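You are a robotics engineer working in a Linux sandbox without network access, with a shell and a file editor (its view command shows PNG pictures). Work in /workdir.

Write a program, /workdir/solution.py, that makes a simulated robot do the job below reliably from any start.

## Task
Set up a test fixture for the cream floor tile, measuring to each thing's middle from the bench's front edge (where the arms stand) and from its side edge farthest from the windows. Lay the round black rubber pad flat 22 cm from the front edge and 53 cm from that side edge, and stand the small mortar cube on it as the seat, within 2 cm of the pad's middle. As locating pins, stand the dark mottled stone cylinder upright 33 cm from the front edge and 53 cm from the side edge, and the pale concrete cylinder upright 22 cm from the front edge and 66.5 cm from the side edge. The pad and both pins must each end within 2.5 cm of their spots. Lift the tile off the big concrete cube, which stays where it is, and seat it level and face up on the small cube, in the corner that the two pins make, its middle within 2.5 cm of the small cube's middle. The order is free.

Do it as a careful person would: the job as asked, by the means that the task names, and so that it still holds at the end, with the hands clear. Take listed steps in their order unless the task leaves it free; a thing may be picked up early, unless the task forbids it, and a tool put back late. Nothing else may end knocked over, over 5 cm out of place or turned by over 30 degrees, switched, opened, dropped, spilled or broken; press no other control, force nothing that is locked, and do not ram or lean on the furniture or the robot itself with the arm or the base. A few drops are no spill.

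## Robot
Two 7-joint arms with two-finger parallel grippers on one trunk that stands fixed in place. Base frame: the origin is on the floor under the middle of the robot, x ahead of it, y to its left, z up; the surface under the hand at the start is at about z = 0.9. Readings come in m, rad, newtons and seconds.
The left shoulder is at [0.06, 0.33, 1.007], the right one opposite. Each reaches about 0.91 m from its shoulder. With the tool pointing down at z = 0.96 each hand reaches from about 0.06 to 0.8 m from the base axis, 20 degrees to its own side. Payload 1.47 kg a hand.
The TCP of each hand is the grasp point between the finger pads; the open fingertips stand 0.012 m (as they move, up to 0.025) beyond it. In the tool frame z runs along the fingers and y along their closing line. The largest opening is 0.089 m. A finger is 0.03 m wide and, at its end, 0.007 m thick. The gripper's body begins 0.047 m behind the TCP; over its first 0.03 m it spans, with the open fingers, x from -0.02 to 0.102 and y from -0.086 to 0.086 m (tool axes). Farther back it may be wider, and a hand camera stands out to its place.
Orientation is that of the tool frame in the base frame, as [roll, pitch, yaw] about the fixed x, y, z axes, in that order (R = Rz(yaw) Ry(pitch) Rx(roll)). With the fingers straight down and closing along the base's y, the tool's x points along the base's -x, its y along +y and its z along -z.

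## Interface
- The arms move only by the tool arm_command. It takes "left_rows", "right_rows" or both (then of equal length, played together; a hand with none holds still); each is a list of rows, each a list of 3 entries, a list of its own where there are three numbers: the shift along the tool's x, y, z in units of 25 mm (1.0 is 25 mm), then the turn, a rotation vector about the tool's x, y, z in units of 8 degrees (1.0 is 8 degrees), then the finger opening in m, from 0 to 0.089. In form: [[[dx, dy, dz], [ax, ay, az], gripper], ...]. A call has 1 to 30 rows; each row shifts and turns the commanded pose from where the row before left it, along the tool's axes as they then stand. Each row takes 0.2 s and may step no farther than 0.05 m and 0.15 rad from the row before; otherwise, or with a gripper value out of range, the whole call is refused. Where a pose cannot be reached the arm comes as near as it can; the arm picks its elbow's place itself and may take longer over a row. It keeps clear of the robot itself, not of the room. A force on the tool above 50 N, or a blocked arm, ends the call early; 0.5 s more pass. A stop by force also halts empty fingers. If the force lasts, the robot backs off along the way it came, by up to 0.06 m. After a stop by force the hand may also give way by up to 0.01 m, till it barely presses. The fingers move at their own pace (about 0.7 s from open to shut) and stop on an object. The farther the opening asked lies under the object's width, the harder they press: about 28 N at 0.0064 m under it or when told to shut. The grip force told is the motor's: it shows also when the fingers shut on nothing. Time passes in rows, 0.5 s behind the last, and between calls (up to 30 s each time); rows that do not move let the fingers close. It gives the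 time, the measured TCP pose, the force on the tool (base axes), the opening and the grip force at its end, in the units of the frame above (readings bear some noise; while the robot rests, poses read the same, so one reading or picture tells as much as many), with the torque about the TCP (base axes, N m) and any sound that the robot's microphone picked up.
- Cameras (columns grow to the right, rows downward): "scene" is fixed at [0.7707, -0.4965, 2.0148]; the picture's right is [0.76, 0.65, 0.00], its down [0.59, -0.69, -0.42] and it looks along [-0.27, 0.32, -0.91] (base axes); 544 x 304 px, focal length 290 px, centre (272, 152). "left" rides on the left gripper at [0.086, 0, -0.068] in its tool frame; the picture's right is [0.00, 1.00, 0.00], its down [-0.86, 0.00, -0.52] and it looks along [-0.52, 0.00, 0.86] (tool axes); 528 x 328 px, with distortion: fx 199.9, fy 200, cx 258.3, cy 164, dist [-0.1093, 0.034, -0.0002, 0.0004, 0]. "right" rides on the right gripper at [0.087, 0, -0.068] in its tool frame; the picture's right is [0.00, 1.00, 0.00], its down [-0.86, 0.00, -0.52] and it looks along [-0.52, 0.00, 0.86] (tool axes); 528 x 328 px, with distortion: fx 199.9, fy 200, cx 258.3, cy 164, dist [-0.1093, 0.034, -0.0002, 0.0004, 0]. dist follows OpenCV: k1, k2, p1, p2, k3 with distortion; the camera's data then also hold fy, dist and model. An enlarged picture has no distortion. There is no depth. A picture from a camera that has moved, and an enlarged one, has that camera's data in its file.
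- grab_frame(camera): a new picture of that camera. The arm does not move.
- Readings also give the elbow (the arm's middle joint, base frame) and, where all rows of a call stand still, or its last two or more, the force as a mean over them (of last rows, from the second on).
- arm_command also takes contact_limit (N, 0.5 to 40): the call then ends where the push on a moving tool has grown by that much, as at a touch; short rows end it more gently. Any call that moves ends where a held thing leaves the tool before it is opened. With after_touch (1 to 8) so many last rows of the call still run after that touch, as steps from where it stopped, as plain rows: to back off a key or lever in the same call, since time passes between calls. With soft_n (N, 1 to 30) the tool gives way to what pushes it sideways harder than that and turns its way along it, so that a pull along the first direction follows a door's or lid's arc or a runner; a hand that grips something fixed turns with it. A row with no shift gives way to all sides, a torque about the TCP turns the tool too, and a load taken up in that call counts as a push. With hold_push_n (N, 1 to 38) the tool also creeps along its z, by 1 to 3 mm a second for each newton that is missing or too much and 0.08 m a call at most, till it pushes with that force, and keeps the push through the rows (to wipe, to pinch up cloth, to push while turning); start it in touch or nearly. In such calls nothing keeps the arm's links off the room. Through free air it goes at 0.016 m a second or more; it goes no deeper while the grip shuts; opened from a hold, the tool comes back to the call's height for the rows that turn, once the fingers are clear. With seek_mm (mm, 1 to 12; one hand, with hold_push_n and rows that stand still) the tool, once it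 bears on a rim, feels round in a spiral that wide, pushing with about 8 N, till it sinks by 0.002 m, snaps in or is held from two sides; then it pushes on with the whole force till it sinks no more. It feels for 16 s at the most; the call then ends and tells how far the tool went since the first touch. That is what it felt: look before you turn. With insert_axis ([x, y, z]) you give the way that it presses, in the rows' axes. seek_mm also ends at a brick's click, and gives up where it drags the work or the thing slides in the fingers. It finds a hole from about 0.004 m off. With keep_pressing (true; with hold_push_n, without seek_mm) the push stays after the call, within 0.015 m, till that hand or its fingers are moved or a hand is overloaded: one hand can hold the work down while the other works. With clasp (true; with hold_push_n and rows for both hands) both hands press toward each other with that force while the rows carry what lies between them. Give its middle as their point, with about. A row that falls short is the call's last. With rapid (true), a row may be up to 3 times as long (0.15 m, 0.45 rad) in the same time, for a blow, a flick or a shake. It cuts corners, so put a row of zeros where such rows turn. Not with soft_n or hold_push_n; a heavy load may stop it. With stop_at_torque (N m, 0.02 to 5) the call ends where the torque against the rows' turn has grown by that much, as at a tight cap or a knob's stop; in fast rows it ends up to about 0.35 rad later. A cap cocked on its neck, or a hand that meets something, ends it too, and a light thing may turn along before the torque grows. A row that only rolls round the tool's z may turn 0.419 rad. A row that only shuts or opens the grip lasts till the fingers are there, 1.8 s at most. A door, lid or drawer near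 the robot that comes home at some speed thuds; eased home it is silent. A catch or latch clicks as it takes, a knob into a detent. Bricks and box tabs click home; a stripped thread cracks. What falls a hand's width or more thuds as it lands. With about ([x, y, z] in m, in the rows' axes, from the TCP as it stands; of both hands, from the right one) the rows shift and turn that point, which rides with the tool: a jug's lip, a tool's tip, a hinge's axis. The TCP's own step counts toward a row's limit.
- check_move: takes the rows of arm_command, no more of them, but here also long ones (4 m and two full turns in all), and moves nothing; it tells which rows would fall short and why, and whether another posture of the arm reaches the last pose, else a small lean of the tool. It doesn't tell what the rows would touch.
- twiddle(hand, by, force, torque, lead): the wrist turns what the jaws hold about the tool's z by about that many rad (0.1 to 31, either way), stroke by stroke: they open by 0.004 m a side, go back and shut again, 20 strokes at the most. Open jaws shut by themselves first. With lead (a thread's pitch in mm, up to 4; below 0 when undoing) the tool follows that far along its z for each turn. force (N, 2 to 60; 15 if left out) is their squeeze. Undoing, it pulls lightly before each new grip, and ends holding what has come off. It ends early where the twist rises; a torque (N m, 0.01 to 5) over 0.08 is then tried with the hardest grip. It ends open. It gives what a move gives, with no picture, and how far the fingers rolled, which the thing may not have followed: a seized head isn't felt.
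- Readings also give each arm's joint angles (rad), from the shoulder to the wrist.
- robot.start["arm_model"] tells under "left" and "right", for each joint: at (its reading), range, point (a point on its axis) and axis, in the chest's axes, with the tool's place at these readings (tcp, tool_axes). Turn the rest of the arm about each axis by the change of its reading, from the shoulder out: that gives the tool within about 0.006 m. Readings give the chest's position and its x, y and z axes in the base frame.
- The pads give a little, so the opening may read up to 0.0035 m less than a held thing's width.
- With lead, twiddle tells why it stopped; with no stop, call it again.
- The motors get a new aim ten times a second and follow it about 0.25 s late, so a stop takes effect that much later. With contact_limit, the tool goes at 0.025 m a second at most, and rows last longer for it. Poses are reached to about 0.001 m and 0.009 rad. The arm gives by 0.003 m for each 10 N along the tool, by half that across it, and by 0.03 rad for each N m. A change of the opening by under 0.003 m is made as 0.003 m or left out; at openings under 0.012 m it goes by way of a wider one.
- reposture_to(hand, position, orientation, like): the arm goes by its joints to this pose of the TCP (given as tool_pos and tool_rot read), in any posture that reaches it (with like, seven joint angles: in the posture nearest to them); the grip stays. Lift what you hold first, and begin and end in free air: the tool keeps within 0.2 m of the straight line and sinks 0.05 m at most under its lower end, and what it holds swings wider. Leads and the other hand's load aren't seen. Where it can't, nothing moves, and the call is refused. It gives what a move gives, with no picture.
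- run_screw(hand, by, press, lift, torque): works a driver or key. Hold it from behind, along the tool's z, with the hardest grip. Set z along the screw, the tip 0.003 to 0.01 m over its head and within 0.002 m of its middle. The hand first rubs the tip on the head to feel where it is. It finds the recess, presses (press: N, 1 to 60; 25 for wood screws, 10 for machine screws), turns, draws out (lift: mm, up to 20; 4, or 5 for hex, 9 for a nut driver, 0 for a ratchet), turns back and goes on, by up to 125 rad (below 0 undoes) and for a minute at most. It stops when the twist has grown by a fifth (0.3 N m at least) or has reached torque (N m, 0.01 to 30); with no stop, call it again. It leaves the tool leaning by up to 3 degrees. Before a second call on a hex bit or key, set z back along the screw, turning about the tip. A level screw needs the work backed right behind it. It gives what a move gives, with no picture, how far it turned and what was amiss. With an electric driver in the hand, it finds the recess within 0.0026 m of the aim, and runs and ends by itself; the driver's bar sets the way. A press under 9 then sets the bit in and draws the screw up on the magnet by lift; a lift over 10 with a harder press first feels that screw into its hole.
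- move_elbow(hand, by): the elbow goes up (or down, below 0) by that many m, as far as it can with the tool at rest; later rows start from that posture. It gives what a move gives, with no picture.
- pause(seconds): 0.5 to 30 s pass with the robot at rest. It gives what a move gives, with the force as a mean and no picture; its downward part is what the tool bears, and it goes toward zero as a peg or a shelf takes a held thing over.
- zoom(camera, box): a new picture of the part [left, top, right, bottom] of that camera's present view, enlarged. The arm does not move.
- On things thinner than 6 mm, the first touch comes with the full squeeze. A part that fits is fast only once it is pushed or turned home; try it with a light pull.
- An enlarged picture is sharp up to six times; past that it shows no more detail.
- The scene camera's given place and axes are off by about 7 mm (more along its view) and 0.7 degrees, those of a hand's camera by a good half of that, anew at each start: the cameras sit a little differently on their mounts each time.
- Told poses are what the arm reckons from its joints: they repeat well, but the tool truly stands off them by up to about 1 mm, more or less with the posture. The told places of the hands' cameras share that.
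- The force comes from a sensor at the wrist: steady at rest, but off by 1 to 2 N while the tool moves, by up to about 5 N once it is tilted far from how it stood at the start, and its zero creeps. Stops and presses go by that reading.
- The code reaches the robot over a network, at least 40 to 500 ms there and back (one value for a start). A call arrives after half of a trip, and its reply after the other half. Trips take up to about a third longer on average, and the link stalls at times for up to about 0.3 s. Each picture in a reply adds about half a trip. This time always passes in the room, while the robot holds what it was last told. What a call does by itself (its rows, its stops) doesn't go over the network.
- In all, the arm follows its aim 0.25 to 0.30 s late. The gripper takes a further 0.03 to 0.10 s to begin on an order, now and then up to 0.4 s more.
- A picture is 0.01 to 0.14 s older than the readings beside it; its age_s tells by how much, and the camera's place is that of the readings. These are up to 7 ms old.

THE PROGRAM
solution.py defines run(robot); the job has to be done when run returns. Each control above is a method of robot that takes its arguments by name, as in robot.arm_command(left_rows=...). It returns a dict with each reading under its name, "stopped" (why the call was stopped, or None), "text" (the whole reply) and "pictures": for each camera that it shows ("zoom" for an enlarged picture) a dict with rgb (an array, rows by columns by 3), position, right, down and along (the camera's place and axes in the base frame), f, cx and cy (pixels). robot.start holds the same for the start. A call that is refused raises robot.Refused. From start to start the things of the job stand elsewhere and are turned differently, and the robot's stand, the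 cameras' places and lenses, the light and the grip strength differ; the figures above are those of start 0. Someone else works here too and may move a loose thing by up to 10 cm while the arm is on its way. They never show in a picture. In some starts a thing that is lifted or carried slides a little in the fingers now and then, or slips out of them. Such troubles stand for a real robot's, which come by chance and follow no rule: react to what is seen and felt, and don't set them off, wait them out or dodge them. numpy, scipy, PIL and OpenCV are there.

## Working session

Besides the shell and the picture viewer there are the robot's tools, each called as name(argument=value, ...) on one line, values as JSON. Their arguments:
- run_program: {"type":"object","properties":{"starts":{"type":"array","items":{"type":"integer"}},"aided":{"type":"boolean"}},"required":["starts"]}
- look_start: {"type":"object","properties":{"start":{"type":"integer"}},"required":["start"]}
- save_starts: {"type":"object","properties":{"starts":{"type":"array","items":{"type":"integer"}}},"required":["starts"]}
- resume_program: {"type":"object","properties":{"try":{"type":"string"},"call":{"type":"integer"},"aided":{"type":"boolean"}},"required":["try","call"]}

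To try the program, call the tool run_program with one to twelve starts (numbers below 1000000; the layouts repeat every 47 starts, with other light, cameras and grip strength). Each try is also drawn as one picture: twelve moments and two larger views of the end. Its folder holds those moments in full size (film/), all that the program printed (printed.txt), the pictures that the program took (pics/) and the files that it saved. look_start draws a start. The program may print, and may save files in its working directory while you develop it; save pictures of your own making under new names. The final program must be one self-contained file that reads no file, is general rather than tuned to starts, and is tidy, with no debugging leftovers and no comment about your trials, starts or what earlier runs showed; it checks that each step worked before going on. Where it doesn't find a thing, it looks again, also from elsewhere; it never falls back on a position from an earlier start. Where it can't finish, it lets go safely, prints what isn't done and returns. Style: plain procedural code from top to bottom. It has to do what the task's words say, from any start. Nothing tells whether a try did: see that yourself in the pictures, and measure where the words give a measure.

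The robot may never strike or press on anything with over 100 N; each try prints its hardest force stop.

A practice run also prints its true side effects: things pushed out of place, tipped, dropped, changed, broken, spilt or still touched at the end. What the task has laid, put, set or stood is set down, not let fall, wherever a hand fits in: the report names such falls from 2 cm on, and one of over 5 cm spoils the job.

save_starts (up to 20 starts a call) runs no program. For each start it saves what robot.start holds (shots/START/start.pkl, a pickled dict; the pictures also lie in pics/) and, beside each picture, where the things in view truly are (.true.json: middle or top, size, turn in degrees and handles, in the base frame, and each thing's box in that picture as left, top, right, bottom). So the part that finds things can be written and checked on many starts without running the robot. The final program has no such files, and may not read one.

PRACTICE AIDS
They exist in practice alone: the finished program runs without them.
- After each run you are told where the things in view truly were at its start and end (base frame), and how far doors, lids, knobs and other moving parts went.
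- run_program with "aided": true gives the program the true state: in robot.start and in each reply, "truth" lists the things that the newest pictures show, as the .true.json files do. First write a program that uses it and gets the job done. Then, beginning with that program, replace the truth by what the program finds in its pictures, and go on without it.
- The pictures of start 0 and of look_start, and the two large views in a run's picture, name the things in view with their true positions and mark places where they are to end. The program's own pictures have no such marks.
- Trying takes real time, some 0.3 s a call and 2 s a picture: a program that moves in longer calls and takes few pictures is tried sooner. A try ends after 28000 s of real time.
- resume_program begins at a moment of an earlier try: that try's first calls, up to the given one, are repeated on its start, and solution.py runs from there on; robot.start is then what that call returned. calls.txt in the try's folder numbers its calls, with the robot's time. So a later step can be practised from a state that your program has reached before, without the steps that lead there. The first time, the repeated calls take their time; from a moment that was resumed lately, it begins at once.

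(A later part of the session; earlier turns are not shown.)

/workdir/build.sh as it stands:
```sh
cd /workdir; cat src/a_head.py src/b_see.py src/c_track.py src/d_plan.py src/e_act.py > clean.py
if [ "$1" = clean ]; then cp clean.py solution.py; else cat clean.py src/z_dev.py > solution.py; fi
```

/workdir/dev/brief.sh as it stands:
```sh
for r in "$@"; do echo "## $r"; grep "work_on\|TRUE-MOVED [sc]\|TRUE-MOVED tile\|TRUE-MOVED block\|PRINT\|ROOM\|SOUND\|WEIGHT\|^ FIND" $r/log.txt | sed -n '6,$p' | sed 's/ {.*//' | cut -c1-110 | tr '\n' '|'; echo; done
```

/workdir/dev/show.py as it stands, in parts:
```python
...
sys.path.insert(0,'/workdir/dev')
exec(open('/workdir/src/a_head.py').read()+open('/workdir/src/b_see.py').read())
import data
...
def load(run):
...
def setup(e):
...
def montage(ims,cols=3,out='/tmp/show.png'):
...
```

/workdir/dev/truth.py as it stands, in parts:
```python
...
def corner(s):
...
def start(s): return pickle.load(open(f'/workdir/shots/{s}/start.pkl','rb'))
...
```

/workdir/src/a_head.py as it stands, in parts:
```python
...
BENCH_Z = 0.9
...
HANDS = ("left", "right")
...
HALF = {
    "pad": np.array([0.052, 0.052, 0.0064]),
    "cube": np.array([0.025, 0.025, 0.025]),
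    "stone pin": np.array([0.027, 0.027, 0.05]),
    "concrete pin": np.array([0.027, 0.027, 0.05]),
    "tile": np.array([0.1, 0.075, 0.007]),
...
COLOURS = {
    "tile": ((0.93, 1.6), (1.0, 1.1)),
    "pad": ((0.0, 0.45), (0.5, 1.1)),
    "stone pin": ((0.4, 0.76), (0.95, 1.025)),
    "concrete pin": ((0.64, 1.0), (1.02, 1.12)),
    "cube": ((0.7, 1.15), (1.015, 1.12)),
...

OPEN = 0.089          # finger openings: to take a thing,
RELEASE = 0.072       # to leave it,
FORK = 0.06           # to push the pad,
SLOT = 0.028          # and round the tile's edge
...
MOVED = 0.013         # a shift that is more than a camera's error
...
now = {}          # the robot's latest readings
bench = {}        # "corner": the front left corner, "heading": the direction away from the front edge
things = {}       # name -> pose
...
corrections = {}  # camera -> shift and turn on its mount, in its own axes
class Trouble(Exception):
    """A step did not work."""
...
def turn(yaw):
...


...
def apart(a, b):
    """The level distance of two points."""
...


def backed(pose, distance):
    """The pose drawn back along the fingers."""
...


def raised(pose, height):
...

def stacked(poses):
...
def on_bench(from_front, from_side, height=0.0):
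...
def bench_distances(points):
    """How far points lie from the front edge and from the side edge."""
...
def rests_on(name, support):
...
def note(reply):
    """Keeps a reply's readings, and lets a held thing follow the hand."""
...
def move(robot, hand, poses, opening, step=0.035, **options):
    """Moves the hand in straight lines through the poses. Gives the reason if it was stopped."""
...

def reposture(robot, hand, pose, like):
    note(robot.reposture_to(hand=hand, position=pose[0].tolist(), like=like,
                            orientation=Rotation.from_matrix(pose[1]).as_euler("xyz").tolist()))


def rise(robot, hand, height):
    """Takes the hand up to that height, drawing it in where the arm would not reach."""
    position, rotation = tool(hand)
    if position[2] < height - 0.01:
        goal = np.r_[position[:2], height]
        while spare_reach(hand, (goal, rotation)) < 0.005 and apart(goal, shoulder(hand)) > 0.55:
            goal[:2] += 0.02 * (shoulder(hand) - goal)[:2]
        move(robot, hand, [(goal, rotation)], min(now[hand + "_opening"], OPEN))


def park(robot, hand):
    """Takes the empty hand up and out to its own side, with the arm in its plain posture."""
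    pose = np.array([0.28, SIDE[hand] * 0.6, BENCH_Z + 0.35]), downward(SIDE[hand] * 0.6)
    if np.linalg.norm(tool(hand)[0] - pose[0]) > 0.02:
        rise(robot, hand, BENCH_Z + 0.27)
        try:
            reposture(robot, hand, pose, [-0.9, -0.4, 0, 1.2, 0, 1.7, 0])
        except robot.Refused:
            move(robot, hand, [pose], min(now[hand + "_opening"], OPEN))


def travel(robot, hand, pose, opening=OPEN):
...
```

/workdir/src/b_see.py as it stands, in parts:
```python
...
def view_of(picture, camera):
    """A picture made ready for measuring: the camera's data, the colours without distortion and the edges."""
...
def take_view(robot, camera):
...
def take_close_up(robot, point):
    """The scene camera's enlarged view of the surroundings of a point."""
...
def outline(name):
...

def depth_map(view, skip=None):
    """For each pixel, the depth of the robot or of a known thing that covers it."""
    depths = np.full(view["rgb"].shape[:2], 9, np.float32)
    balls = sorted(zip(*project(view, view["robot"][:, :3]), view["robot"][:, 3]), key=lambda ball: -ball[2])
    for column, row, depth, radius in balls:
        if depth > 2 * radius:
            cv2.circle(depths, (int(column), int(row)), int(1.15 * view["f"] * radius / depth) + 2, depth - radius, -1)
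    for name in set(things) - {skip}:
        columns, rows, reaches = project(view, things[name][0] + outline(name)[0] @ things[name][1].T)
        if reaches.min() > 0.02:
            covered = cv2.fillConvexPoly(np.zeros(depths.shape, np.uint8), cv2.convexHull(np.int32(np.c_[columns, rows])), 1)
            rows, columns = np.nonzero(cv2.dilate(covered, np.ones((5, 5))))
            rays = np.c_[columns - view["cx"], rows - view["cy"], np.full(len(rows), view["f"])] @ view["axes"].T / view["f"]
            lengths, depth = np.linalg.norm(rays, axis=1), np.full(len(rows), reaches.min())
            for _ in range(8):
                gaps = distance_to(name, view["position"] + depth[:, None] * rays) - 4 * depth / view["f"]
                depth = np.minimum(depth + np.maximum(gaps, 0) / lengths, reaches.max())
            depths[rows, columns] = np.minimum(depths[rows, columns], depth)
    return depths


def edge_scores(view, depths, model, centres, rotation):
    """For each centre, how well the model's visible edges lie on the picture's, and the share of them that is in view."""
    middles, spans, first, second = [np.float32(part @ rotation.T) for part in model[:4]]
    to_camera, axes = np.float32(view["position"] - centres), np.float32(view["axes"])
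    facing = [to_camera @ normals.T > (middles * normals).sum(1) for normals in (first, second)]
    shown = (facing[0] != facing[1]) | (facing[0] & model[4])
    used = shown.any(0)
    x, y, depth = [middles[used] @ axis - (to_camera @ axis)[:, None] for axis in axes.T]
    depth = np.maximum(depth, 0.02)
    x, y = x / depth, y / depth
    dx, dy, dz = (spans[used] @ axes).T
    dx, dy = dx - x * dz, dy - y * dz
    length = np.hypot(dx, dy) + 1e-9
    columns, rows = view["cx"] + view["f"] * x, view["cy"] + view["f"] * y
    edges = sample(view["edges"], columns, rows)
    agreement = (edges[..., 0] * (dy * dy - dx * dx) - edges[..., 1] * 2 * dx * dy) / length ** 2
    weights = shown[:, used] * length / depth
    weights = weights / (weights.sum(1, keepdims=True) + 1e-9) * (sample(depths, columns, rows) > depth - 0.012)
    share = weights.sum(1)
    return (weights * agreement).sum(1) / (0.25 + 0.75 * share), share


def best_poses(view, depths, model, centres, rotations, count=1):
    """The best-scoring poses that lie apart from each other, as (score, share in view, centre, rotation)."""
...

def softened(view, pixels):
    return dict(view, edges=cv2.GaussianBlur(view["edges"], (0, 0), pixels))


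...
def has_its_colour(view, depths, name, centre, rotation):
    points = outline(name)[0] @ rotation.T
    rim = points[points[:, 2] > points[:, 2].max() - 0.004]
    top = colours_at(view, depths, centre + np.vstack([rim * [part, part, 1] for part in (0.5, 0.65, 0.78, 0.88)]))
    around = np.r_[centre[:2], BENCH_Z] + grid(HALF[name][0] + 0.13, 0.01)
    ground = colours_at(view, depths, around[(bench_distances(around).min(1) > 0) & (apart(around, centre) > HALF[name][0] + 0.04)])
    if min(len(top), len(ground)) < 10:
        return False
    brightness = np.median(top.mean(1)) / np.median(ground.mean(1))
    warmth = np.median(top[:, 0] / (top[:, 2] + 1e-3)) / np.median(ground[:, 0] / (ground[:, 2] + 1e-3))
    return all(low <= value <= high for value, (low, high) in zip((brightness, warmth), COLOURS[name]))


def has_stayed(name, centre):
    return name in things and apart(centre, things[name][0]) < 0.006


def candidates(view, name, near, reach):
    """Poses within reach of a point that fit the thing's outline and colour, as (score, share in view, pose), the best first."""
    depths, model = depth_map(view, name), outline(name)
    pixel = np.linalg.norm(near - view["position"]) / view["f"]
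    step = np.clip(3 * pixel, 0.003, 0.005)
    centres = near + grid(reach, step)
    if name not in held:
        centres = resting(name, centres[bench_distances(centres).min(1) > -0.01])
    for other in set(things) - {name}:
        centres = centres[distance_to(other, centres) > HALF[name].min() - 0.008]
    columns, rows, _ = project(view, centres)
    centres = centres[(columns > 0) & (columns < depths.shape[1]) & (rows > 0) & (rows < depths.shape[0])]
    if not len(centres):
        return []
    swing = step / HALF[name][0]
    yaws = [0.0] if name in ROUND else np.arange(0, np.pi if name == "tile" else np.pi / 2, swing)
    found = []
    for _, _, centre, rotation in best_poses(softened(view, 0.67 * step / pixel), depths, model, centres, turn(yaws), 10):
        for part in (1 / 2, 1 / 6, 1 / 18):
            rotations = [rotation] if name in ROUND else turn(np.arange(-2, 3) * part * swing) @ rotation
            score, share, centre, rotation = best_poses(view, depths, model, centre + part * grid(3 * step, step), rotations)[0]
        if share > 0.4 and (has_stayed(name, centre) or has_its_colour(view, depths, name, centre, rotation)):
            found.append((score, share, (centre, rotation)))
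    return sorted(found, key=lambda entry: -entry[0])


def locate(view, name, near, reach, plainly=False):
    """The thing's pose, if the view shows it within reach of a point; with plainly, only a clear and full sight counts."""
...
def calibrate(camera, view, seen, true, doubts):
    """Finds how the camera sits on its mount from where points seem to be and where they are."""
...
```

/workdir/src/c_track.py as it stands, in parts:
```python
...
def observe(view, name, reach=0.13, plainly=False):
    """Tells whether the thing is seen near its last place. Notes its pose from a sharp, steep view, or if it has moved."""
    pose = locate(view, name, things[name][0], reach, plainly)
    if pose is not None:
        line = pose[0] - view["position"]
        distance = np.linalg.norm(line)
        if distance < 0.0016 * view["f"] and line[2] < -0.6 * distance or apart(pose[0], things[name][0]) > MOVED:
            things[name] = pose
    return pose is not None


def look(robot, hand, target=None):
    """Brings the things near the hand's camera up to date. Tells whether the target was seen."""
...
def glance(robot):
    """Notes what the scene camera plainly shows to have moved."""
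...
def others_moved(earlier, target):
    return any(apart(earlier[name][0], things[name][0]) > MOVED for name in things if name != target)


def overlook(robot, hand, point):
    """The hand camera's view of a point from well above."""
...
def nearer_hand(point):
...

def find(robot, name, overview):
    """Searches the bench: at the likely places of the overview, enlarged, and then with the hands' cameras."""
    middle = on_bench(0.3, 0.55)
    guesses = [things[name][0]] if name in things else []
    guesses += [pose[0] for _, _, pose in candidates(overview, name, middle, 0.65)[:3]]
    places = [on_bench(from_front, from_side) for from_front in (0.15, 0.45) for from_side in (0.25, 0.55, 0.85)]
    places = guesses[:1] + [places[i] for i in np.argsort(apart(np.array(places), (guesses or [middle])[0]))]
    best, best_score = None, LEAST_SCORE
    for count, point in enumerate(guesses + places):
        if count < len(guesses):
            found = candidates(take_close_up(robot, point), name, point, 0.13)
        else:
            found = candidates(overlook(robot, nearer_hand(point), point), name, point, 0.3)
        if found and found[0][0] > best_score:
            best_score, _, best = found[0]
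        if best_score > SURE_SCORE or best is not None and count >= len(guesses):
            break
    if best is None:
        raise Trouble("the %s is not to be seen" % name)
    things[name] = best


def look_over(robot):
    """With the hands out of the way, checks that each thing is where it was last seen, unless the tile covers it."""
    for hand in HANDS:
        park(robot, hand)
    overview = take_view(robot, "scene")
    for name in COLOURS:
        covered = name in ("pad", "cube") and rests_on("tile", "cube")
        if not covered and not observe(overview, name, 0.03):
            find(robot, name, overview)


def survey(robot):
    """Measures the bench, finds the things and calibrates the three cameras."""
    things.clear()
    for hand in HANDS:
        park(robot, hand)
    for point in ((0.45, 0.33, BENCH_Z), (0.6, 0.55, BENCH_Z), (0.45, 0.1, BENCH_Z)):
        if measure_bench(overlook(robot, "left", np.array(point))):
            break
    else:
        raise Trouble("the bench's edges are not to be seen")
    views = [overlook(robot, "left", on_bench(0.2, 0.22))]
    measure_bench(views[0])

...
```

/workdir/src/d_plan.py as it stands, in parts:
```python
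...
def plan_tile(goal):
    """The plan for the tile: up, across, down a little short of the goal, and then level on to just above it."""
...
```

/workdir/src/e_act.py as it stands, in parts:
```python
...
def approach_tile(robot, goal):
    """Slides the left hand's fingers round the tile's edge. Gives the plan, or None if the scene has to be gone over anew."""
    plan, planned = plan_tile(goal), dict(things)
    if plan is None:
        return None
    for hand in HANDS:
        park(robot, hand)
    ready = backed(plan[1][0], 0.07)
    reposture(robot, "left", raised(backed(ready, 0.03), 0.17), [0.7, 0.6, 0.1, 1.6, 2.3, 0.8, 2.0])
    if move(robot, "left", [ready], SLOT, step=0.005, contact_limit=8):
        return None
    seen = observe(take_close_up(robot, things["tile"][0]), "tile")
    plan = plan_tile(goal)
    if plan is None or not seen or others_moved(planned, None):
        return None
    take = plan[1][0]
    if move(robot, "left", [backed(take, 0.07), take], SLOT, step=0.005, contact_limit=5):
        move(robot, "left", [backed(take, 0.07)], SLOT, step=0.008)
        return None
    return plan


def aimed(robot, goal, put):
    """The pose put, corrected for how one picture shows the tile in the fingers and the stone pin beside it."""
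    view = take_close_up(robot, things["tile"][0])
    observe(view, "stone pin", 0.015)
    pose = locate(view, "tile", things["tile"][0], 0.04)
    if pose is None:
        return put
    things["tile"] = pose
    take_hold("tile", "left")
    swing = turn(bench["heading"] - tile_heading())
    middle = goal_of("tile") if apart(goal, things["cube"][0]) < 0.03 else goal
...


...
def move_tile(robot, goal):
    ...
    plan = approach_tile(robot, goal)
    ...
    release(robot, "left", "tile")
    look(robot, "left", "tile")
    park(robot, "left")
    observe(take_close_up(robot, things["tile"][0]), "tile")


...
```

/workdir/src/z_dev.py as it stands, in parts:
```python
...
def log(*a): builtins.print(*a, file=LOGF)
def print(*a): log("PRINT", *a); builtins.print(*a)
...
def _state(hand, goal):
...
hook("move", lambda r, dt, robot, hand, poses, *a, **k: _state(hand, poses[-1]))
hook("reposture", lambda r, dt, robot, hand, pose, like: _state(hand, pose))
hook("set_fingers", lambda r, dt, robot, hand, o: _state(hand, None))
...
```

```bash
cd /workdir; python3 - <<'EOF'
p='src/b_see.py'; s=open(p).read()
s=s.replace('''def depth_map(view, skip=None):''','''def pixel_rays(view):
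    rows, columns = np.indices(view["rgb"].shape[:2])
    return np.dstack([(columns - view["cx"]) / view["f"], (rows - view["cy"]) / view["f"], np.ones(rows.shape)]) @ view["axes"].T


def bench_rim(view):
    """The pixels that show the bench's edges."""
    rays = pixel_rays(view)
    points = view["position"] + rays * (BENCH_Z - view["position"][2]) / np.minimum(rays[..., 2:], -1e-6)
    return np.abs(bench_distances(points).min(-1)) < 0.015


def depth_map(view, skip=None):''')
s=s.replace('''    depths = np.full(view["rgb"].shape[:2], 9, np.float32)
    balls = sorted''','''    depths, all_rays = np.full(view["rgb"].shape[:2], 9, np.float32), pixel_rays(view)
    balls = sorted''')
s=s.replace('''            rays = np.c_[columns - view["cx"], rows - view["cy"], np.full(len(rows), view["f"])] @ view["axes"].T / view["f"]
''','''            rays = all_rays[rows, columns]
''')
s=s.replace('''    return all(low <= value <= high for value, (low, high) in zip((brightness, warmth), COLOURS[name]))''','''    (darkest, brightest), (coolest, warmest) = COLOURS[name]
    washed_out = np.median(top.max(1)) > 250
    return darkest <= brightness <= brightest and (washed_out or coolest <= warmth <= warmest)''')
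s=s.replace('''    depths, model = depth_map(view, name), outline(name)
''','''    depths, model = depth_map(view, name), outline(name)
    if name == "tile":
        depths[bench_rim(view)] = 0  # the bench's corner looks like a tile's
''')
s=s.replace('''    found = []
    for _, _, centre, rotation in best_poses(softened(view, 0.67 * step / pixel), depths, model, centres, turn(yaws), 10):
''','''    seeds = [best[2:] for best in best_poses(softened(view, 0.67 * step / pixel), depths, model, centres, turn(yaws), 10)]
    found = []
    for centre, rotation in seeds + ([things[name]] if name in things else []):
''')
s=s.replace('''    return sorted(found, key=lambda entry: -entry[0])''','''    return sorted(found, key=lambda entry: -entry[0] * (1.15 if has_stayed(name, entry[2][0]) else 1))''')
open(p,'w').write(s)

p='src/c_track.py'; s=open(p).read()
a=s.index('def find('); b=s.index('def survey(')
s=s[:a]+'''def find(robot, name, overview):
    """Searches the overview's likely places, enlarged, and then with the hands' cameras. Tells whether the first was enough."""
    middle = on_bench(0.3, 0.55)
    guesses = [things[name][0]] if name in things else []
    guesses += [pose[0] for _, _, pose in candidates(overview, name, middle, 0.65)[:3]]
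    for point in guesses:
        pose = locate(take_close_up(robot, point), name, point, 0.13, plainly=True)
        if pose is not None:
            things[name] = pose
            return True
    places = np.array([on_bench(from_front, from_side) for from_front in (0.15, 0.45) for from_side in (0.25, 0.55, 0.85)])
    for point in [*guesses[:1], *places[np.argsort(apart(places, (guesses or [middle])[0]))]]:
        pose = locate(overlook(robot, nearer_hand(point), point), name, point, 0.3)
        if pose is not None:
            things[name] = pose
            park(robot, nearer_hand(point))
            return False
    raise Trouble("the %s is not to be seen" % name)


def look_over(robot):
    """With the hands out of the way, checks that each thing is where it was last seen, unless the tile covers it."""
    for hand in HANDS:
        park(robot, hand)
    overview = take_view(robot, "scene")
    for name in COLOURS:
        if name not in ("pad", "cube") or not rests_on("tile", "cube"):
            pose = locate(overview, name, things[name][0], 0.03)
            if pose is None or apart(pose[0], things[name][0]) > MOVED:
                find(robot, name, overview)


'''+s[b:]
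a=s.index('    overview = take_view(robot, "scene")\n    for name in COLOURS:\n        find(')
s=s[:a]+'''    overview, in_overview = take_view(robot, "scene"), {}
    for name in COLOURS:
        in_overview[name] = find(robot, name, overview)
        things.setdefault("block", raised(things["tile"], -HALF["tile"][2] - HALF["block"][2]))
    views.append(overlook(robot, "right", things["tile"][0]))

    pairs = []
    for name in COLOURS:
        distances = [np.linalg.norm(things[name][0] - view["position"]) for view in views]
        pose = locate(views[np.argmin(distances)], name, things[name][0], 0.05)
        if pose is not None:
            if in_overview[name]:
                pairs.append((things[name][0], pose[0], 0.02 * min(distances) ** 2))
            things[name] = pose
    if pairs:
        calibrate("scene", overview, *stacked(pairs))
    things["block"] = raised(things["tile"], -HALF["tile"][2] - HALF["block"][2])
'''
s=s.replace('''    things.clear()
''','''    things.clear()
    corrections.pop("scene", None)
''')
open(p,'w').write(s)

p='src/a_head.py'; s=open(p).read()
a=s.index('def reposture('); b=s.index('def rise(')
s=s[:a]+'''def reposture(robot, hand, pose, like):
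    """Takes the arm by its joints to the pose, in the posture nearest to the given one. Tells whether there was a way."""
    try:
        note(robot.reposture_to(hand=hand, position=pose[0].tolist(), like=like,
                                orientation=Rotation.from_matrix(pose[1]).as_euler("xyz").tolist()))
    except robot.Refused:
        return False
    return True


'''+s[b:]
s=s.replace('''        try:
            reposture(robot, hand, pose, [-0.9, -0.4, 0, 1.2, 0, 1.7, 0])
        except robot.Refused:
            move(robot, hand, [pose], min(now[hand + "_opening"], OPEN))
''','''        if not any(reposture(robot, hand, pose, PLAIN_POSTURE) for _ in range(3)):
            move(robot, hand, [pose], min(now[hand + "_opening"], OPEN))
''')
s=s.replace('''
OPEN = 0.089 ''','''PLAIN_POSTURE = [-0.9, -0.4, 0.0, 1.2, 0.0, 1.7, 0.0]
LEVEL_POSTURE = [0.7, 0.6, 0.1, 1.6, 2.3, 0.8, 2.0]  # of the left arm, with the hand level and the wrist high

OPEN = 0.089 ''')
open(p,'w').write(s)

p='src/e_act.py'; s=open(p).read()
s=s.replace('''    reposture(robot, "left", raised(backed(ready, 0.03), 0.17), [0.7, 0.6, 0.1, 1.6, 2.3, 0.8, 2.0])
    if move(robot, "left", [ready], SLOT, step=0.005, contact_limit=8):
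        return None
    seen = observe(take_close_up(robot, things["tile"][0]), "tile")
    plan = plan_tile(goal)
    if plan is None or not seen or others_moved(planned, None):
''','''    above = raised(backed(ready, 0.03), 0.17)
    if not any(reposture(robot, "left", backed(above, distance), LEVEL_POSTURE) for distance in (0, 0.1, 0.2, 0.3)):
        raise Trouble("the left arm finds no way to the tile")
    glance(robot)
    if others_moved(planned, None) or move(robot, "left", [above, ready], SLOT, step=0.005, contact_limit=8):
        return None
    observe(take_close_up(robot, things["tile"][0]), "tile", plainly=True)
    plan = plan_tile(goal)
    if plan is None or others_moved(planned, None):
''')
s=s.replace('''locate(view, "tile", things["tile"][0], 0.04)''','''locate(view, "tile", things["tile"][0], 0.04, plainly=True)''')
s=s.replace('''    look(robot, "left", "tile")
    park(robot, "left")
    observe(take_close_up(robot, things["tile"][0]), "tile")
''','''    edge_on = locate(take_view(robot, "left"), "tile", things["tile"][0], 0.01)
    park(robot, "left")
    if not observe(take_close_up(robot, things["tile"][0]), "tile", plainly=True) and edge_on is None:
        raise Trouble("the tile is not seen to lie level")
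''')
open(p,'w').write(s)
p='src/z_dev.py'; s=open(p).read()
s=s.replace('''lambda r, dt, robot, hand, pose, like: _state(hand, pose))''','''lambda r, dt, robot, hand, pose, like: _state(hand, pose) if r else log(" REFUSED", hand, pose[0]))''')
open(p,'w').write(s)
EOF
bash build.sh; sed -i 's/\\|^ FIND"/\\|^ FIND\\|REFUSED"/' dev/brief.sh
cat > dev/evt.py <<'EOF'
# tile detection on all logged views
import sys
args=sys.argv[1:]; sys.argv=['x']
exec(open('/workdir/dev/show.py').read().split("if __name__")[0])
import truth as T
for s in range(34):
    st=T.start(s); now.clear(); now.update(st); things.clear(); corrections.clear(); bench.update(corner=np.r_[T.corner(s),0.9],heading=0.0)
    v=view_of(st['pictures']['scene'],'scene'); t=np.array(T.things(s)['floor tile']['centre'])
    c=candidates(v,'tile',on_bench(0.3,0.55),0.65)
    print(s,[(round(float(a),2),round(float(b),2),int(1000*apart(p[0],t))) for a,b,p in c[:3]])
EOF
python3 dev/evt.py
```

```text
0 [(0.6, 1.0, 11), (0.42, 0.85, 34), (0.42, 0.82, 46)]
1 [(0.59, 1.0, 12), (0.38, 1.0, 19), (0.37, 1.0, 3)]
2 [(0.56, 1.0, 9), (0.41, 1.0, 14), (0.39, 0.82, 38)]
3 [(0.48, 1.0, 9), (0.39, 0.86, 25), (0.35, 1.0, 14)]
4 [(0.59, 1.0, 16), (0.38, 1.0, 26), (0.37, 0.82, 50)]
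5 [(0.54, 1.0, 2), (0.36, 1.0, 8), (0.31, 1.0, 34)]
6 [(0.45, 1.0, 9), (0.32, 1.0, 25), (0.29, 0.78, 388)]
7 [(0.57, 1.0, 14), (0.37, 1.0, 9), (0.34, 1.0, 27)]
8 [(0.47, 1.0, 10), (0.31, 0.78, 695)]
9 [(0.54, 1.0, 12), (0.32, 1.0, 37), (0.3, 1.0, 19)]
10 [(0.55, 1.0, 1), (0.37, 1.0, 9), (0.35, 0.98, 34)]
11 [(0.43, 0.78, 34), (0.39, 1.0, 7), (0.25, 0.86, 19)]
12 [(0.56, 1.0, 8), (0.32, 1.0, 20)]
13 [(0.56, 1.0, 14), (0.33, 1.0, 37), (0.32, 1.0, 23)]
14 [(0.46, 1.0, 7), (0.33, 1.0, 11), (0.33, 1.0, 32)]
15 [(0.54, 1.0, 9), (0.41, 0.76, 25), (0.37, 0.77, 39)]
16 [(0.54, 1.0, 7), (0.39, 0.83, 29), (0.3, 0.85, 39)]
17 [(0.62, 1.0, 19), (0.41, 1.0, 16), (0.39, 1.0, 38)]
18 [(0.55, 1.0, 12), (0.41, 1.0, 21), (0.39, 1.0, 47)]
19 [(0.44, 1.0, 8), (0.33, 1.0, 44), (0.29, 1.0, 26)]
20 [(0.44, 1.0, 23), (0.29, 0.88, 26), (0.28, 1.0, 36)]
21 [(0.5, 1.0, 6), (0.39, 0.78, 33), (0.31, 1.0, 34)]
22 [(0.45, 1.0, 12), (0.35, 0.81, 44), (0.26, 1.0, 37)]
23 [(0.51, 0.76, 35), (0.35, 0.98, 30), (0.33, 0.95, 56)]
24 [(0.59, 1.0, 2), (0.41, 0.72, 56), (0.4, 0.84, 32)]
25 [(0.44, 1.0, 1), (0.35, 0.92, 38), (0.26, 0.92, 36)]
26 [(0.5, 1.0, 17), (0.35, 0.94, 48), (0.32, 0.94, 29)]
27 [(0.58, 1.0, 1), (0.37, 1.0, 9), (0.32, 1.0, 36)]
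28 [(0.42, 1.0, 8), (0.39, 0.77, 38), (0.28, 1.0, 5)]
29 [(0.51, 1.0, 7), (0.4, 1.0, 14), (0.34, 0.86, 37)]
30 [(0.51, 1.0, 25), (0.37, 1.0, 18), (0.32, 0.9, 17)]
31 [(0.44, 1.0, 8), (0.27, 1.0, 40), (0.27, 1.0, 32)]
32 [(0.57, 1.0, 16), (0.48, 1.0, 24), (0.37, 1.0, 4)]
33 [(0.55, 1.0, 16), (0.41, 0.77, 33), (0.38, 1.0, 8)]
```

```bash
cd /workdir; python3 - <<'EOF'
p='src/b_see.py'; s=open(p).read()
s=s.replace('''    if name == "tile":
        depths[bench_rim(view)] = 0  # the bench's corner looks like a tile's
''','')
s=s.replace('''    found = []
    for centre, rotation in seeds''','''    found, rim = [], bench_rim(view)
    for centre, rotation in seeds''')
s=s.replace('''        if share > 0.4 and (has_stayed(name, centre) or has_its_colour(view, depths, name, centre, rotation)):
''','''        off_rim = edge_scores(view, depths * ~rim, model, centre[None], rotation)[0][0]
        if share > 0.4 and off_rim > score / 2 and (has_stayed(name, centre) or has_its_colour(view, depths, name, centre, rotation)):
''')
s=s.replace('''    """The pixels that show the bench's edges."""''','''    """The pixels that show the bench's edges, which must not pass for a thing's."""''')
open(p,'w').write(s)
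EOF
bash build.sh; python3 dev/evt.py | awk '{printf "%s | ", $0} NR%2==0 {print ""}'
cat > /tmp/t3.py <<'EOF'
import sys
sys.argv=['x']
exec(open('/workdir/dev/show.py').read().split("if __name__")[0])
def rep(run,i,name,near,reach,known=True):
    e=load(run)[i]; v=setup(e)
    if not known: things.clear()
    c=candidates(v,name,near if near is not None else things[name][0],reach)
    print(run,i,[(round(float(a),2),round(float(b),2),(1000*(p[0]-e['true'][name][0])).round().tolist() if name in e['true'] else p[0]) for a,b,p in c[:3]])
for i in (3,4): rep('012_start11',i,'tile',np.array([0.55,0.4,1.0]),0.3,False)
for r,i in (('012_start1',55),('012_start2',44),('012_start3',50),('012_start7',53),('012_start8',50),('012_start9',48),('012_start10',51)): rep(r,i,'tile',None,0.01)
EOF
python3 /tmp/t3.py
```

```text
0 [(0.6, 1.0, 11), (0.39, 1.0, 45), (0.37, 1.0, 34)] | 1 [(0.59, 1.0, 12), (0.38, 1.0, 19), (0.37, 1.0, 3)] | 
2 [(0.56, 1.0, 9), (0.41, 1.0, 14), (0.38, 1.0, 24)] | 3 [(0.48, 1.0, 9), (0.45, 1.0, 24), (0.37, 1.0, 29)] | 
4 [(0.59, 1.0, 16), (0.38, 1.0, 26), (0.37, 0.82, 50)] | 5 [(0.54, 1.0, 2), (0.31, 1.0, 34), (0.31, 1.0, 26)] | 
6 [(0.45, 1.0, 9), (0.4, 1.0, 742), (0.32, 1.0, 25)] | 7 [(0.57, 1.0, 14), (0.37, 1.0, 9), (0.34, 1.0, 27)] | 
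8 [(0.47, 1.0, 10), (0.37, 1.0, 695), (0.35, 1.0, 36)] | 9 [(0.54, 1.0, 12)] | 
10 [(0.55, 1.0, 1), (0.37, 1.0, 9), (0.35, 1.0, 34)] | 11 [(0.45, 1.0, 33), (0.39, 1.0, 7), (0.32, 1.0, 28)] | 
12 [(0.56, 1.0, 8)] | 13 [(0.56, 1.0, 14)] | 
14 [(0.46, 1.0, 7)] | 15 [(0.54, 1.0, 9), (0.36, 1.0, 15), (0.34, 1.0, 42)] | 
16 [(0.54, 1.0, 7), (0.45, 1.0, 28), (0.38, 1.0, 39)] | 17 [(0.62, 1.0, 19), (0.41, 1.0, 16), (0.39, 1.0, 38)] | 
18 [(0.55, 1.0, 12), (0.41, 1.0, 21), (0.39, 1.0, 47)] | 19 [(0.44, 1.0, 8), (0.33, 1.0, 44), (0.27, 1.0, 37)] | 
20 [(0.44, 1.0, 23), (0.3, 0.53, 749), (0.28, 1.0, 36)] | 21 [(0.5, 1.0, 6), (0.32, 1.0, 32), (0.31, 1.0, 34)] | 
22 [(0.45, 1.0, 12), (0.31, 0.98, 38)] | 23 [(0.5, 1.0, 34), (0.34, 1.0, 30), (0.32, 1.0, 58)] | 
24 [(0.59, 1.0, 2), (0.41, 0.72, 56), (0.4, 0.84, 32)] | 25 [(0.44, 1.0, 1), (0.29, 1.0, 38), (0.29, 1.0, 25)] | 
26 [(0.5, 1.0, 17), (0.32, 1.0, 48), (0.31, 1.0, 29)] | 27 [(0.58, 1.0, 1), (0.37, 1.0, 9), (0.32, 1.0, 36)] | 
28 [(0.43, 1.0, 38), (0.42, 1.0, 8), (0.32, 1.0, 45)] | 29 [(0.51, 1.0, 7), (0.4, 1.0, 37), (0.4, 1.0, 14)] | 
30 [(0.51, 1.0, 25), (0.37, 1.0, 18), (0.32, 0.9, 17)] | 31 [(0.44, 1.0, 8), (0.31, 1.0, 38), (0.27, 1.0, 40)] | 
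32 [(0.57, 1.0, 16), (0.48, 1.0, 24), (0.37, 1.0, 4)] | 33 [(0.55, 1.0, 16), (0.45, 1.0, 32), (0.38, 1.0, 8)] | 
012_start11 3 [(0.19, 0.54, [119.0, 613.0, 0.0]), (0.18, 0.77, [77.0, 638.0, 0.0])]
012_start11 4 [(0.28, 1.0, [-13.0, 713.0, 0.0])]
012_start1 55 [(0.63, 1.0, [0.0, -4.0, -0.0]), (0.63, 1.0, [0.0, -4.0, -0.0])]
012_start2 44 [(0.62, 1.0, [4.0, -5.0, -0.0]), (0.46, 1.0, [-2.0, 2.0, -0.0])]
012_start3 50 [(0.53, 1.0, [-3.0, 4.0, -0.0])]
012_start7 53 [(0.6, 1.0, [0.0, -4.0, -0.0]), (0.6, 1.0, [0.0, -4.0, -0.0]), (0.56, 1.0, [6.0, 4.0, -0.0])]
012_start8 50 [(0.64, 1.0, [-2.0, 2.0, -0.0]), (0.58, 1.0, [-0.0, -5.0, -0.0])]
012_start9 48 []
012_start10 51 [(0.61, 1.0, [1.0, -1.0, -0.0]), (0.61, 1.0, [2.0, -1.0, -0.0])]
```

```bash
cd /workdir; python3 - <<'EOF'
p='src/b_see.py'; s=open(p).read()
a=s.index('def pixel_rays('); b=s.index('def depth_map(')
s=s[:a]+s[b:]
s=s.replace('''    depths, all_rays = np.full(view["rgb"].shape[:2], 9, np.float32), pixel_rays(view)
''','''    depths = np.full(view["rgb"].shape[:2], 9, np.float32)
''')
s=s.replace('''            rays = all_rays[rows, columns]
''','''            rays = np.c_[columns - view["cx"], rows - view["cy"], np.full(len(rows), view["f"])] @ view["axes"].T / view["f"]
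''')
s=s.replace('''    found, rim = [], bench_rim(view)
''','''    found = []
''')
s=s.replace('''        off_rim = edge_scores(view, depths * ~rim, model, centre[None], rotation)[0][0]
        if share > 0.4 and off_rim > score / 2 and (has_stayed''','''        if name == "tile":
            score = (2 * score + weakest_side(view, depths, model, centre, rotation)) / 3
        if share > 0.4 and (has_stayed''')
s=s.replace('''def softened(''','''def weakest_side(view, depths, model, centre, rotation):
    """The score of the box's worst side in view. It tells a tile from the bench's corner."""
    sides = [edge_scores(view, depths, [part[model[2] @ normal > 0.9] for part in model], centre[None], rotation)
             for normal in np.unique(model[2], axis=0)]
    return min((score[0] for score, share in sides if share[0] > 0.5), default=0.0)


def softened(''')
s=s.replace('apart(centre, things[name][0]) < 0.006','apart(centre, things[name][0]) < MOVED')
open(p,'w').write(s)
p='src/c_track.py'; s=open(p).read()
s=s.replace('line[2] < -0.6 * distance or apart(pose[0], things[name][0]) > MOVED:','line[2] < -0.6 * distance or not has_stayed(name, pose[0]):')
s=s.replace('if pose is None or apart(pose[0], things[name][0]) > MOVED:','if pose is None or not has_stayed(name, pose[0]):')
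s=s.replace('return any(apart(earlier[name][0], things[name][0]) > MOVED for name in things if name != target)','return not all(has_stayed(name, earlier[name][0]) for name in things if name != target)')
open(p,'w').write(s)
EOF
bash build.sh; python3 dev/evt.py | awk '{printf "%s | ", $0} NR%2==0 {print ""}'; python3 /tmp/t3.py
```

```text
0 [(0.56, 1.0, 11), (0.25, 1.0, 45), (0.25, 1.0, 34)] | 1 [(0.57, 1.0, 12), (0.29, 1.0, 19), (0.25, 1.0, 3)] | 
2 [(0.52, 1.0, 9), (0.27, 1.0, 14), (0.25, 1.0, 24)] | 3 [(0.37, 1.0, 9), (0.28, 1.0, 24), (0.28, 1.0, 29)] | 
4 [(0.57, 1.0, 16), (0.3, 1.0, 26), (0.26, 0.82, 50)] | 5 [(0.51, 1.0, 2), (0.26, 0.63, 724), (0.22, 1.0, 34)] | 
6 [(0.41, 1.0, 9), (0.29, 1.0, 742), (0.22, 1.0, 25)] | 7 [(0.55, 1.0, 14), (0.26, 1.0, 9), (0.24, 1.0, 40)] | 
8 [(0.44, 1.0, 10), (0.26, 1.0, 695), (0.23, 1.0, 36)] | 9 [(0.51, 1.0, 12)] | 
10 [(0.54, 1.0, 1), (0.26, 1.0, 9), (0.23, 1.0, 19)] | 11 [(0.32, 1.0, 33), (0.31, 1.0, 7), (0.24, 1.0, 37)] | 
12 [(0.54, 1.0, 8), (0.25, 1.0, 705)] | 13 [(0.55, 1.0, 14)] | 
14 [(0.35, 1.0, 7), (0.27, 1.0, 358), (0.24, 1.0, 385)] | 15 [(0.51, 1.0, 9), (0.24, 1.0, 15), (0.21, 1.0, 33)] | 
16 [(0.5, 1.0, 7), (0.31, 1.0, 28), (0.3, 1.0, 39)] | 17 [(0.58, 1.0, 19), (0.28, 1.0, 16), (0.26, 1.0, 38)] | 
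18 [(0.5, 1.0, 12), (0.32, 1.0, 21), (0.26, 1.0, 47)] | 19 [(0.32, 1.0, 8), (0.22, 1.0, 44), (0.19, 1.0, 747)] | 
20 [(0.39, 1.0, 23), (0.26, 0.54, 768), (0.25, 0.53, 749)] | 21 [(0.41, 1.0, 6), (0.22, 1.0, 34), (0.21, 1.0, 35)] | 
22 [(0.39, 1.0, 12), (0.2, 0.98, 38), (0.2, 1.0, 781)] | 23 [(0.43, 1.0, 34), (0.26, 1.0, 16), (0.23, 1.0, 30)] | 
24 [(0.56, 1.0, 2), (0.3, 0.84, 79), (0.28, 0.72, 56)] | 25 [(0.37, 1.0, 1), (0.19, 1.0, 38), (0.18, 1.0, 25)] | 
26 [(0.44, 1.0, 17), (0.21, 1.0, 5), (0.21, 1.0, 35)] | 27 [(0.56, 1.0, 1), (0.28, 1.0, 9), (0.21, 1.0, 747)] | 
28 [(0.37, 1.0, 8), (0.28, 1.0, 38), (0.24, 1.0, 718)] | 29 [(0.48, 1.0, 7), (0.37, 1.0, 14), (0.3, 0.68, 771)] | 
30 [(0.47, 1.0, 25), (0.33, 1.0, 18), (0.22, 0.9, 17)] | 31 [(0.37, 1.0, 8), (0.21, 1.0, 38), (0.2, 1.0, 40)] | 
32 [(0.55, 1.0, 16), (0.34, 1.0, 24), (0.27, 1.0, 4)] | 33 [(0.53, 1.0, 16), (0.32, 1.0, 32), (0.31, 1.0, 8)] | 
012_start11 3 [(0.2, 0.64, [107.0, 701.0, 0.0]), (0.18, 0.54, [119.0, 613.0, 0.0]), (0.17, 0.8, [83.0, 700.0, 0.0])]
012_start11 4 [(0.29, 1.0, [-14.0, 752.0, 0.0]), (0.22, 1.0, [-39.0, 727.0, 0.0]), (0.21, 0.89, [87.0, 752.0, 0.0])]Traceback (most recent call last):
  File "/tmp/t3.py", line 10, in <module>
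    for r,i in (('012_start1',55),('012_start2',44),('012_start3',50),('012_start7',53),('012_start8',50),('012_start9',48),('012_start10',51)): rep(r,i,'tile',None,0.01)
                                                                                                                                                 ~~~^^^^^^^^^^^^^^^^^^^^^^
  File "/tmp/t3.py", line 7, in rep
    c=candidates(v,name,near if near is not None else things[name][0],reach)
  File "<string>", line 529, in candidates
  File "<string>", line 472, in weakest_side
  File "<string>", line 448, in edge_scores
  File "<string>", line 341, in sample
cv2.error: OpenCV(4.12.0) /io/opencv/modules/imgproc/src/imgwarp.cpp:1703: error: (-215:Assertion failed) !_map1.empty() in function 'remap'
```

```bash
cd /workdir; python3 - <<'EOF'
p='src/b_see.py'; s=open(p).read()
a=s.index('def weakest_side('); b=s.index('def softened(')
s=s[:a]+'''def weaker_sides(view, depths, model, centre, rotation):
    """The score of a box's sides in view without the best two. It tells a tile from the bench's corner."""
    sides = [edge_scores(view, depths, [part[model[2] @ normal > 0.9] for part in model], centre[None], rotation)
             for normal in np.unique(model[2], axis=0)]
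    scores = sorted(score[0] for score, share in sides if share[0] > 0.5) or [0.0]
    return np.mean(scores[:max(len(scores) - 2, 1)])


'''+s[b:]
s=s.replace('(2 * score + weakest_side(view, depths, model, centre, rotation)) / 3','(score + weaker_sides(view, depths, model, centre, rotation)) / 2')
s=s.replace('''    used = shown.any(0)
''','''    used = shown.any(0) | ~shown.any()
''')
open(p,'w').write(s)
EOF
bash build.sh; python3 dev/evt.py | awk '{printf "%s | ", $0} NR%2==0 {print ""}'; python3 /tmp/t3.py
cat > /tmp/t4.py <<'EOF'
import sys,glob
sys.argv=['x']
exec(open('/workdir/dev/show.py').read().split("if __name__")[0])
for d in sorted(glob.glob('/workdir/runs/01[12]_*')):
    run=d.split('/')[-1]; L=load(run); out=[]
    for i,e in enumerate(L):
        if 'tile' not in e['true'] or 'tile' not in e['known'] or run=='012_start11': continue
        if e['kind']=='zoom' or (e['kind']=='right' and i<10):
            v=setup(e); c=candidates(v,'tile',things['tile'][0],0.05)
            if c and c[0][1]>0.7: out.append('%s%d:%.2f/%d'%(e['kind'][0],i,c[0][0],1000*apart(c[0][2][0],e['true']['tile'][0])))
    print(run,' '.join(out))
EOF
python3 /tmp/t4.py
```

```text
0 [(0.55, 1.0, 11), (0.21, 1.0, 45), (0.2, 1.0, 34)] | 1 [(0.57, 1.0, 12), (0.24, 1.0, 19), (0.24, 1.0, 3)] | 
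2 [(0.51, 1.0, 9), (0.25, 1.0, 14), (0.2, 1.0, 24)] | 3 [(0.39, 1.0, 9), (0.31, 1.0, 24), (0.26, 1.0, 29)] | 
4 [(0.57, 1.0, 16), (0.33, 1.0, 26), (0.2, 0.82, 50)] | 5 [(0.51, 1.0, 2), (0.25, 0.63, 724), (0.22, 1.0, 26)] | 
6 [(0.39, 1.0, 9), (0.26, 1.0, 742), (0.19, 1.0, 25)] | 7 [(0.54, 1.0, 14), (0.23, 1.0, 9), (0.21, 1.0, 77)] | 
8 [(0.44, 1.0, 10), (0.25, 1.0, 695), (0.24, 1.0, 36)] | 9 [(0.5, 1.0, 12)] | 
10 [(0.54, 1.0, 1), (0.23, 1.0, 9), (0.2, 1.0, 19)] | 11 [(0.35, 1.0, 33), (0.3, 1.0, 7), (0.23, 1.0, 37)] | 
12 [(0.54, 1.0, 8), (0.24, 1.0, 705)] | 13 [(0.54, 1.0, 14)] | 
14 [(0.38, 1.0, 7), (0.22, 1.0, 358), (0.2, 1.0, 423)] | 15 [(0.49, 1.0, 9), (0.23, 1.0, 33), (0.19, 1.0, 15)] | 
16 [(0.49, 1.0, 7), (0.34, 1.0, 28), (0.3, 1.0, 39)] | 17 [(0.57, 1.0, 19), (0.23, 1.0, 16), (0.21, 1.0, 38)] | 
18 [(0.49, 1.0, 12), (0.28, 1.0, 21), (0.2, 1.0, 742)] | 19 [(0.33, 1.0, 8), (0.19, 1.0, 44), (0.18, 1.0, 747)] | 
20 [(0.39, 1.0, 23), (0.24, 0.54, 768), (0.23, 0.53, 749)] | 21 [(0.42, 1.0, 6), (0.2, 1.0, 35), (0.2, 1.0, 50)] | 
22 [(0.37, 1.0, 12), (0.24, 0.98, 38), (0.17, 1.0, 781)] | 23 [(0.43, 1.0, 34), (0.24, 1.0, 16), (0.24, 1.0, 57)] | 
24 [(0.57, 1.0, 2), (0.23, 1.0, 14), (0.23, 0.84, 79)] | 25 [(0.36, 1.0, 1), (0.18, 1.0, 33), (0.18, 1.0, 25)] | 
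26 [(0.44, 1.0, 17), (0.25, 1.0, 35), (0.21, 1.0, 5)] | 27 [(0.55, 1.0, 1), (0.29, 1.0, 9), (0.17, 1.0, 747)] | 
28 [(0.36, 1.0, 8), (0.32, 1.0, 38), (0.24, 1.0, 45)] | 29 [(0.48, 1.0, 7), (0.36, 1.0, 14), (0.29, 1.0, 37)] | 
30 [(0.47, 1.0, 25), (0.32, 1.0, 18), (0.2, 0.9, 17)] | 31 [(0.37, 1.0, 8), (0.18, 1.0, 40), (0.18, 1.0, 52)] | 
32 [(0.55, 1.0, 16), (0.35, 1.0, 24), (0.22, 1.0, 4)] | 33 [(0.52, 1.0, 16), (0.35, 1.0, 32), (0.29, 1.0, 48)] | 
012_start11 3 [(0.17, 0.54, [119.0, 613.0, 0.0]), (0.17, 0.64, [107.0, 701.0, 0.0]), (0.15, 0.8, [83.0, 700.0, 0.0])]
012_start11 4 [(0.23, 1.0, [-14.0, 752.0, 0.0]), (0.19, 1.0, [-13.0, 713.0, 0.0]), (0.18, 1.0, [-39.0, 727.0, 0.0])]
012_start1 55 [(0.62, 1.0, [0.0, -4.0, -0.0]), (0.62, 1.0, [0.0, -4.0, -0.0])]
012_start2 44 [(0.62, 1.0, [4.0, -5.0, -0.0]), (0.44, 1.0, [-2.0, 2.0, -0.0])]
012_start3 50 [(0.47, 1.0, [-3.0, 4.0, -0.0]), (0.27, 1.0, [5.0, -3.0, -0.0])]
012_start7 53 [(0.56, 1.0, [0.0, -4.0, -0.0]), (0.55, 1.0, [0.0, -4.0, -0.0]), (0.28, 1.0, [6.0, 4.0, -0.0])]
012_start8 50 [(0.63, 1.0, [-2.0, 2.0, -0.0]), (0.56, 1.0, [-0.0, -5.0, -0.0]), (0.29, 1.0, [3.0, 6.0, -0.0])]
012_start9 48 [(0.38, 1.0, [-3.0, 8.0, -0.0]), (0.24, 1.0, [7.0, -5.0, -0.0])]
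012_start10 51 [(0.61, 1.0, [1.0, -1.0, -0.0]), (0.61, 1.0, [2.0, -1.0, -0.0])]
011_start0 r8:0.30/6 z46:0.53/1 z48:0.48/1 z49:0.49/1
011_start16 r8:0.18/1 z48:0.54/1 z50:0.67/2 z51:0.66/1
011_start28 z6:0.42/7 r8:0.54/5 z40:0.50/2 z42:0.60/1 z43:0.62/1
012_start1 r8:0.54/3 z50:0.54/0 z53:0.59/0 z56:0.56/0
012_start10 r8:0.52/2 z46:0.53/2 z49:0.51/0 z52:0.58/0
012_start11 
012_start2 r8:0.44/0 z39:0.59/1 z42:0.60/2 z45:0.62/1
012_start3 z6:0.29/8 r8:0.53/0 z45:0.42/3 z48:0.55/0 z51:0.57/0
012_start7 r8:0.25/37 z48:0.56/2 z51:0.56/2 z54:0.63/1
012_start8 r8:0.48/3 z45:0.59/1 z48:0.64/3 z51:0.66/3
012_start9 r8:0.16/6 z43:0.59/0 z46:0.62/2 z49:0.62/1
```

```bash
cd /workdir; python3 - <<'EOF'
import sys
sys.argv=['x']
exec(open('/workdir/dev/show.py').read().split("if __name__")[0])
ims=[]
for run in ('011_start0','011_start16','012_start7','012_start9','012_start2','012_start8'):
    e=load(run)[8]; v=setup(e); ims.append(np.ascontiguousarray(v['rgb'].clip(0,255).astype(np.uint8)))
montage(ims)
EOF
```

```text
(no output)
```

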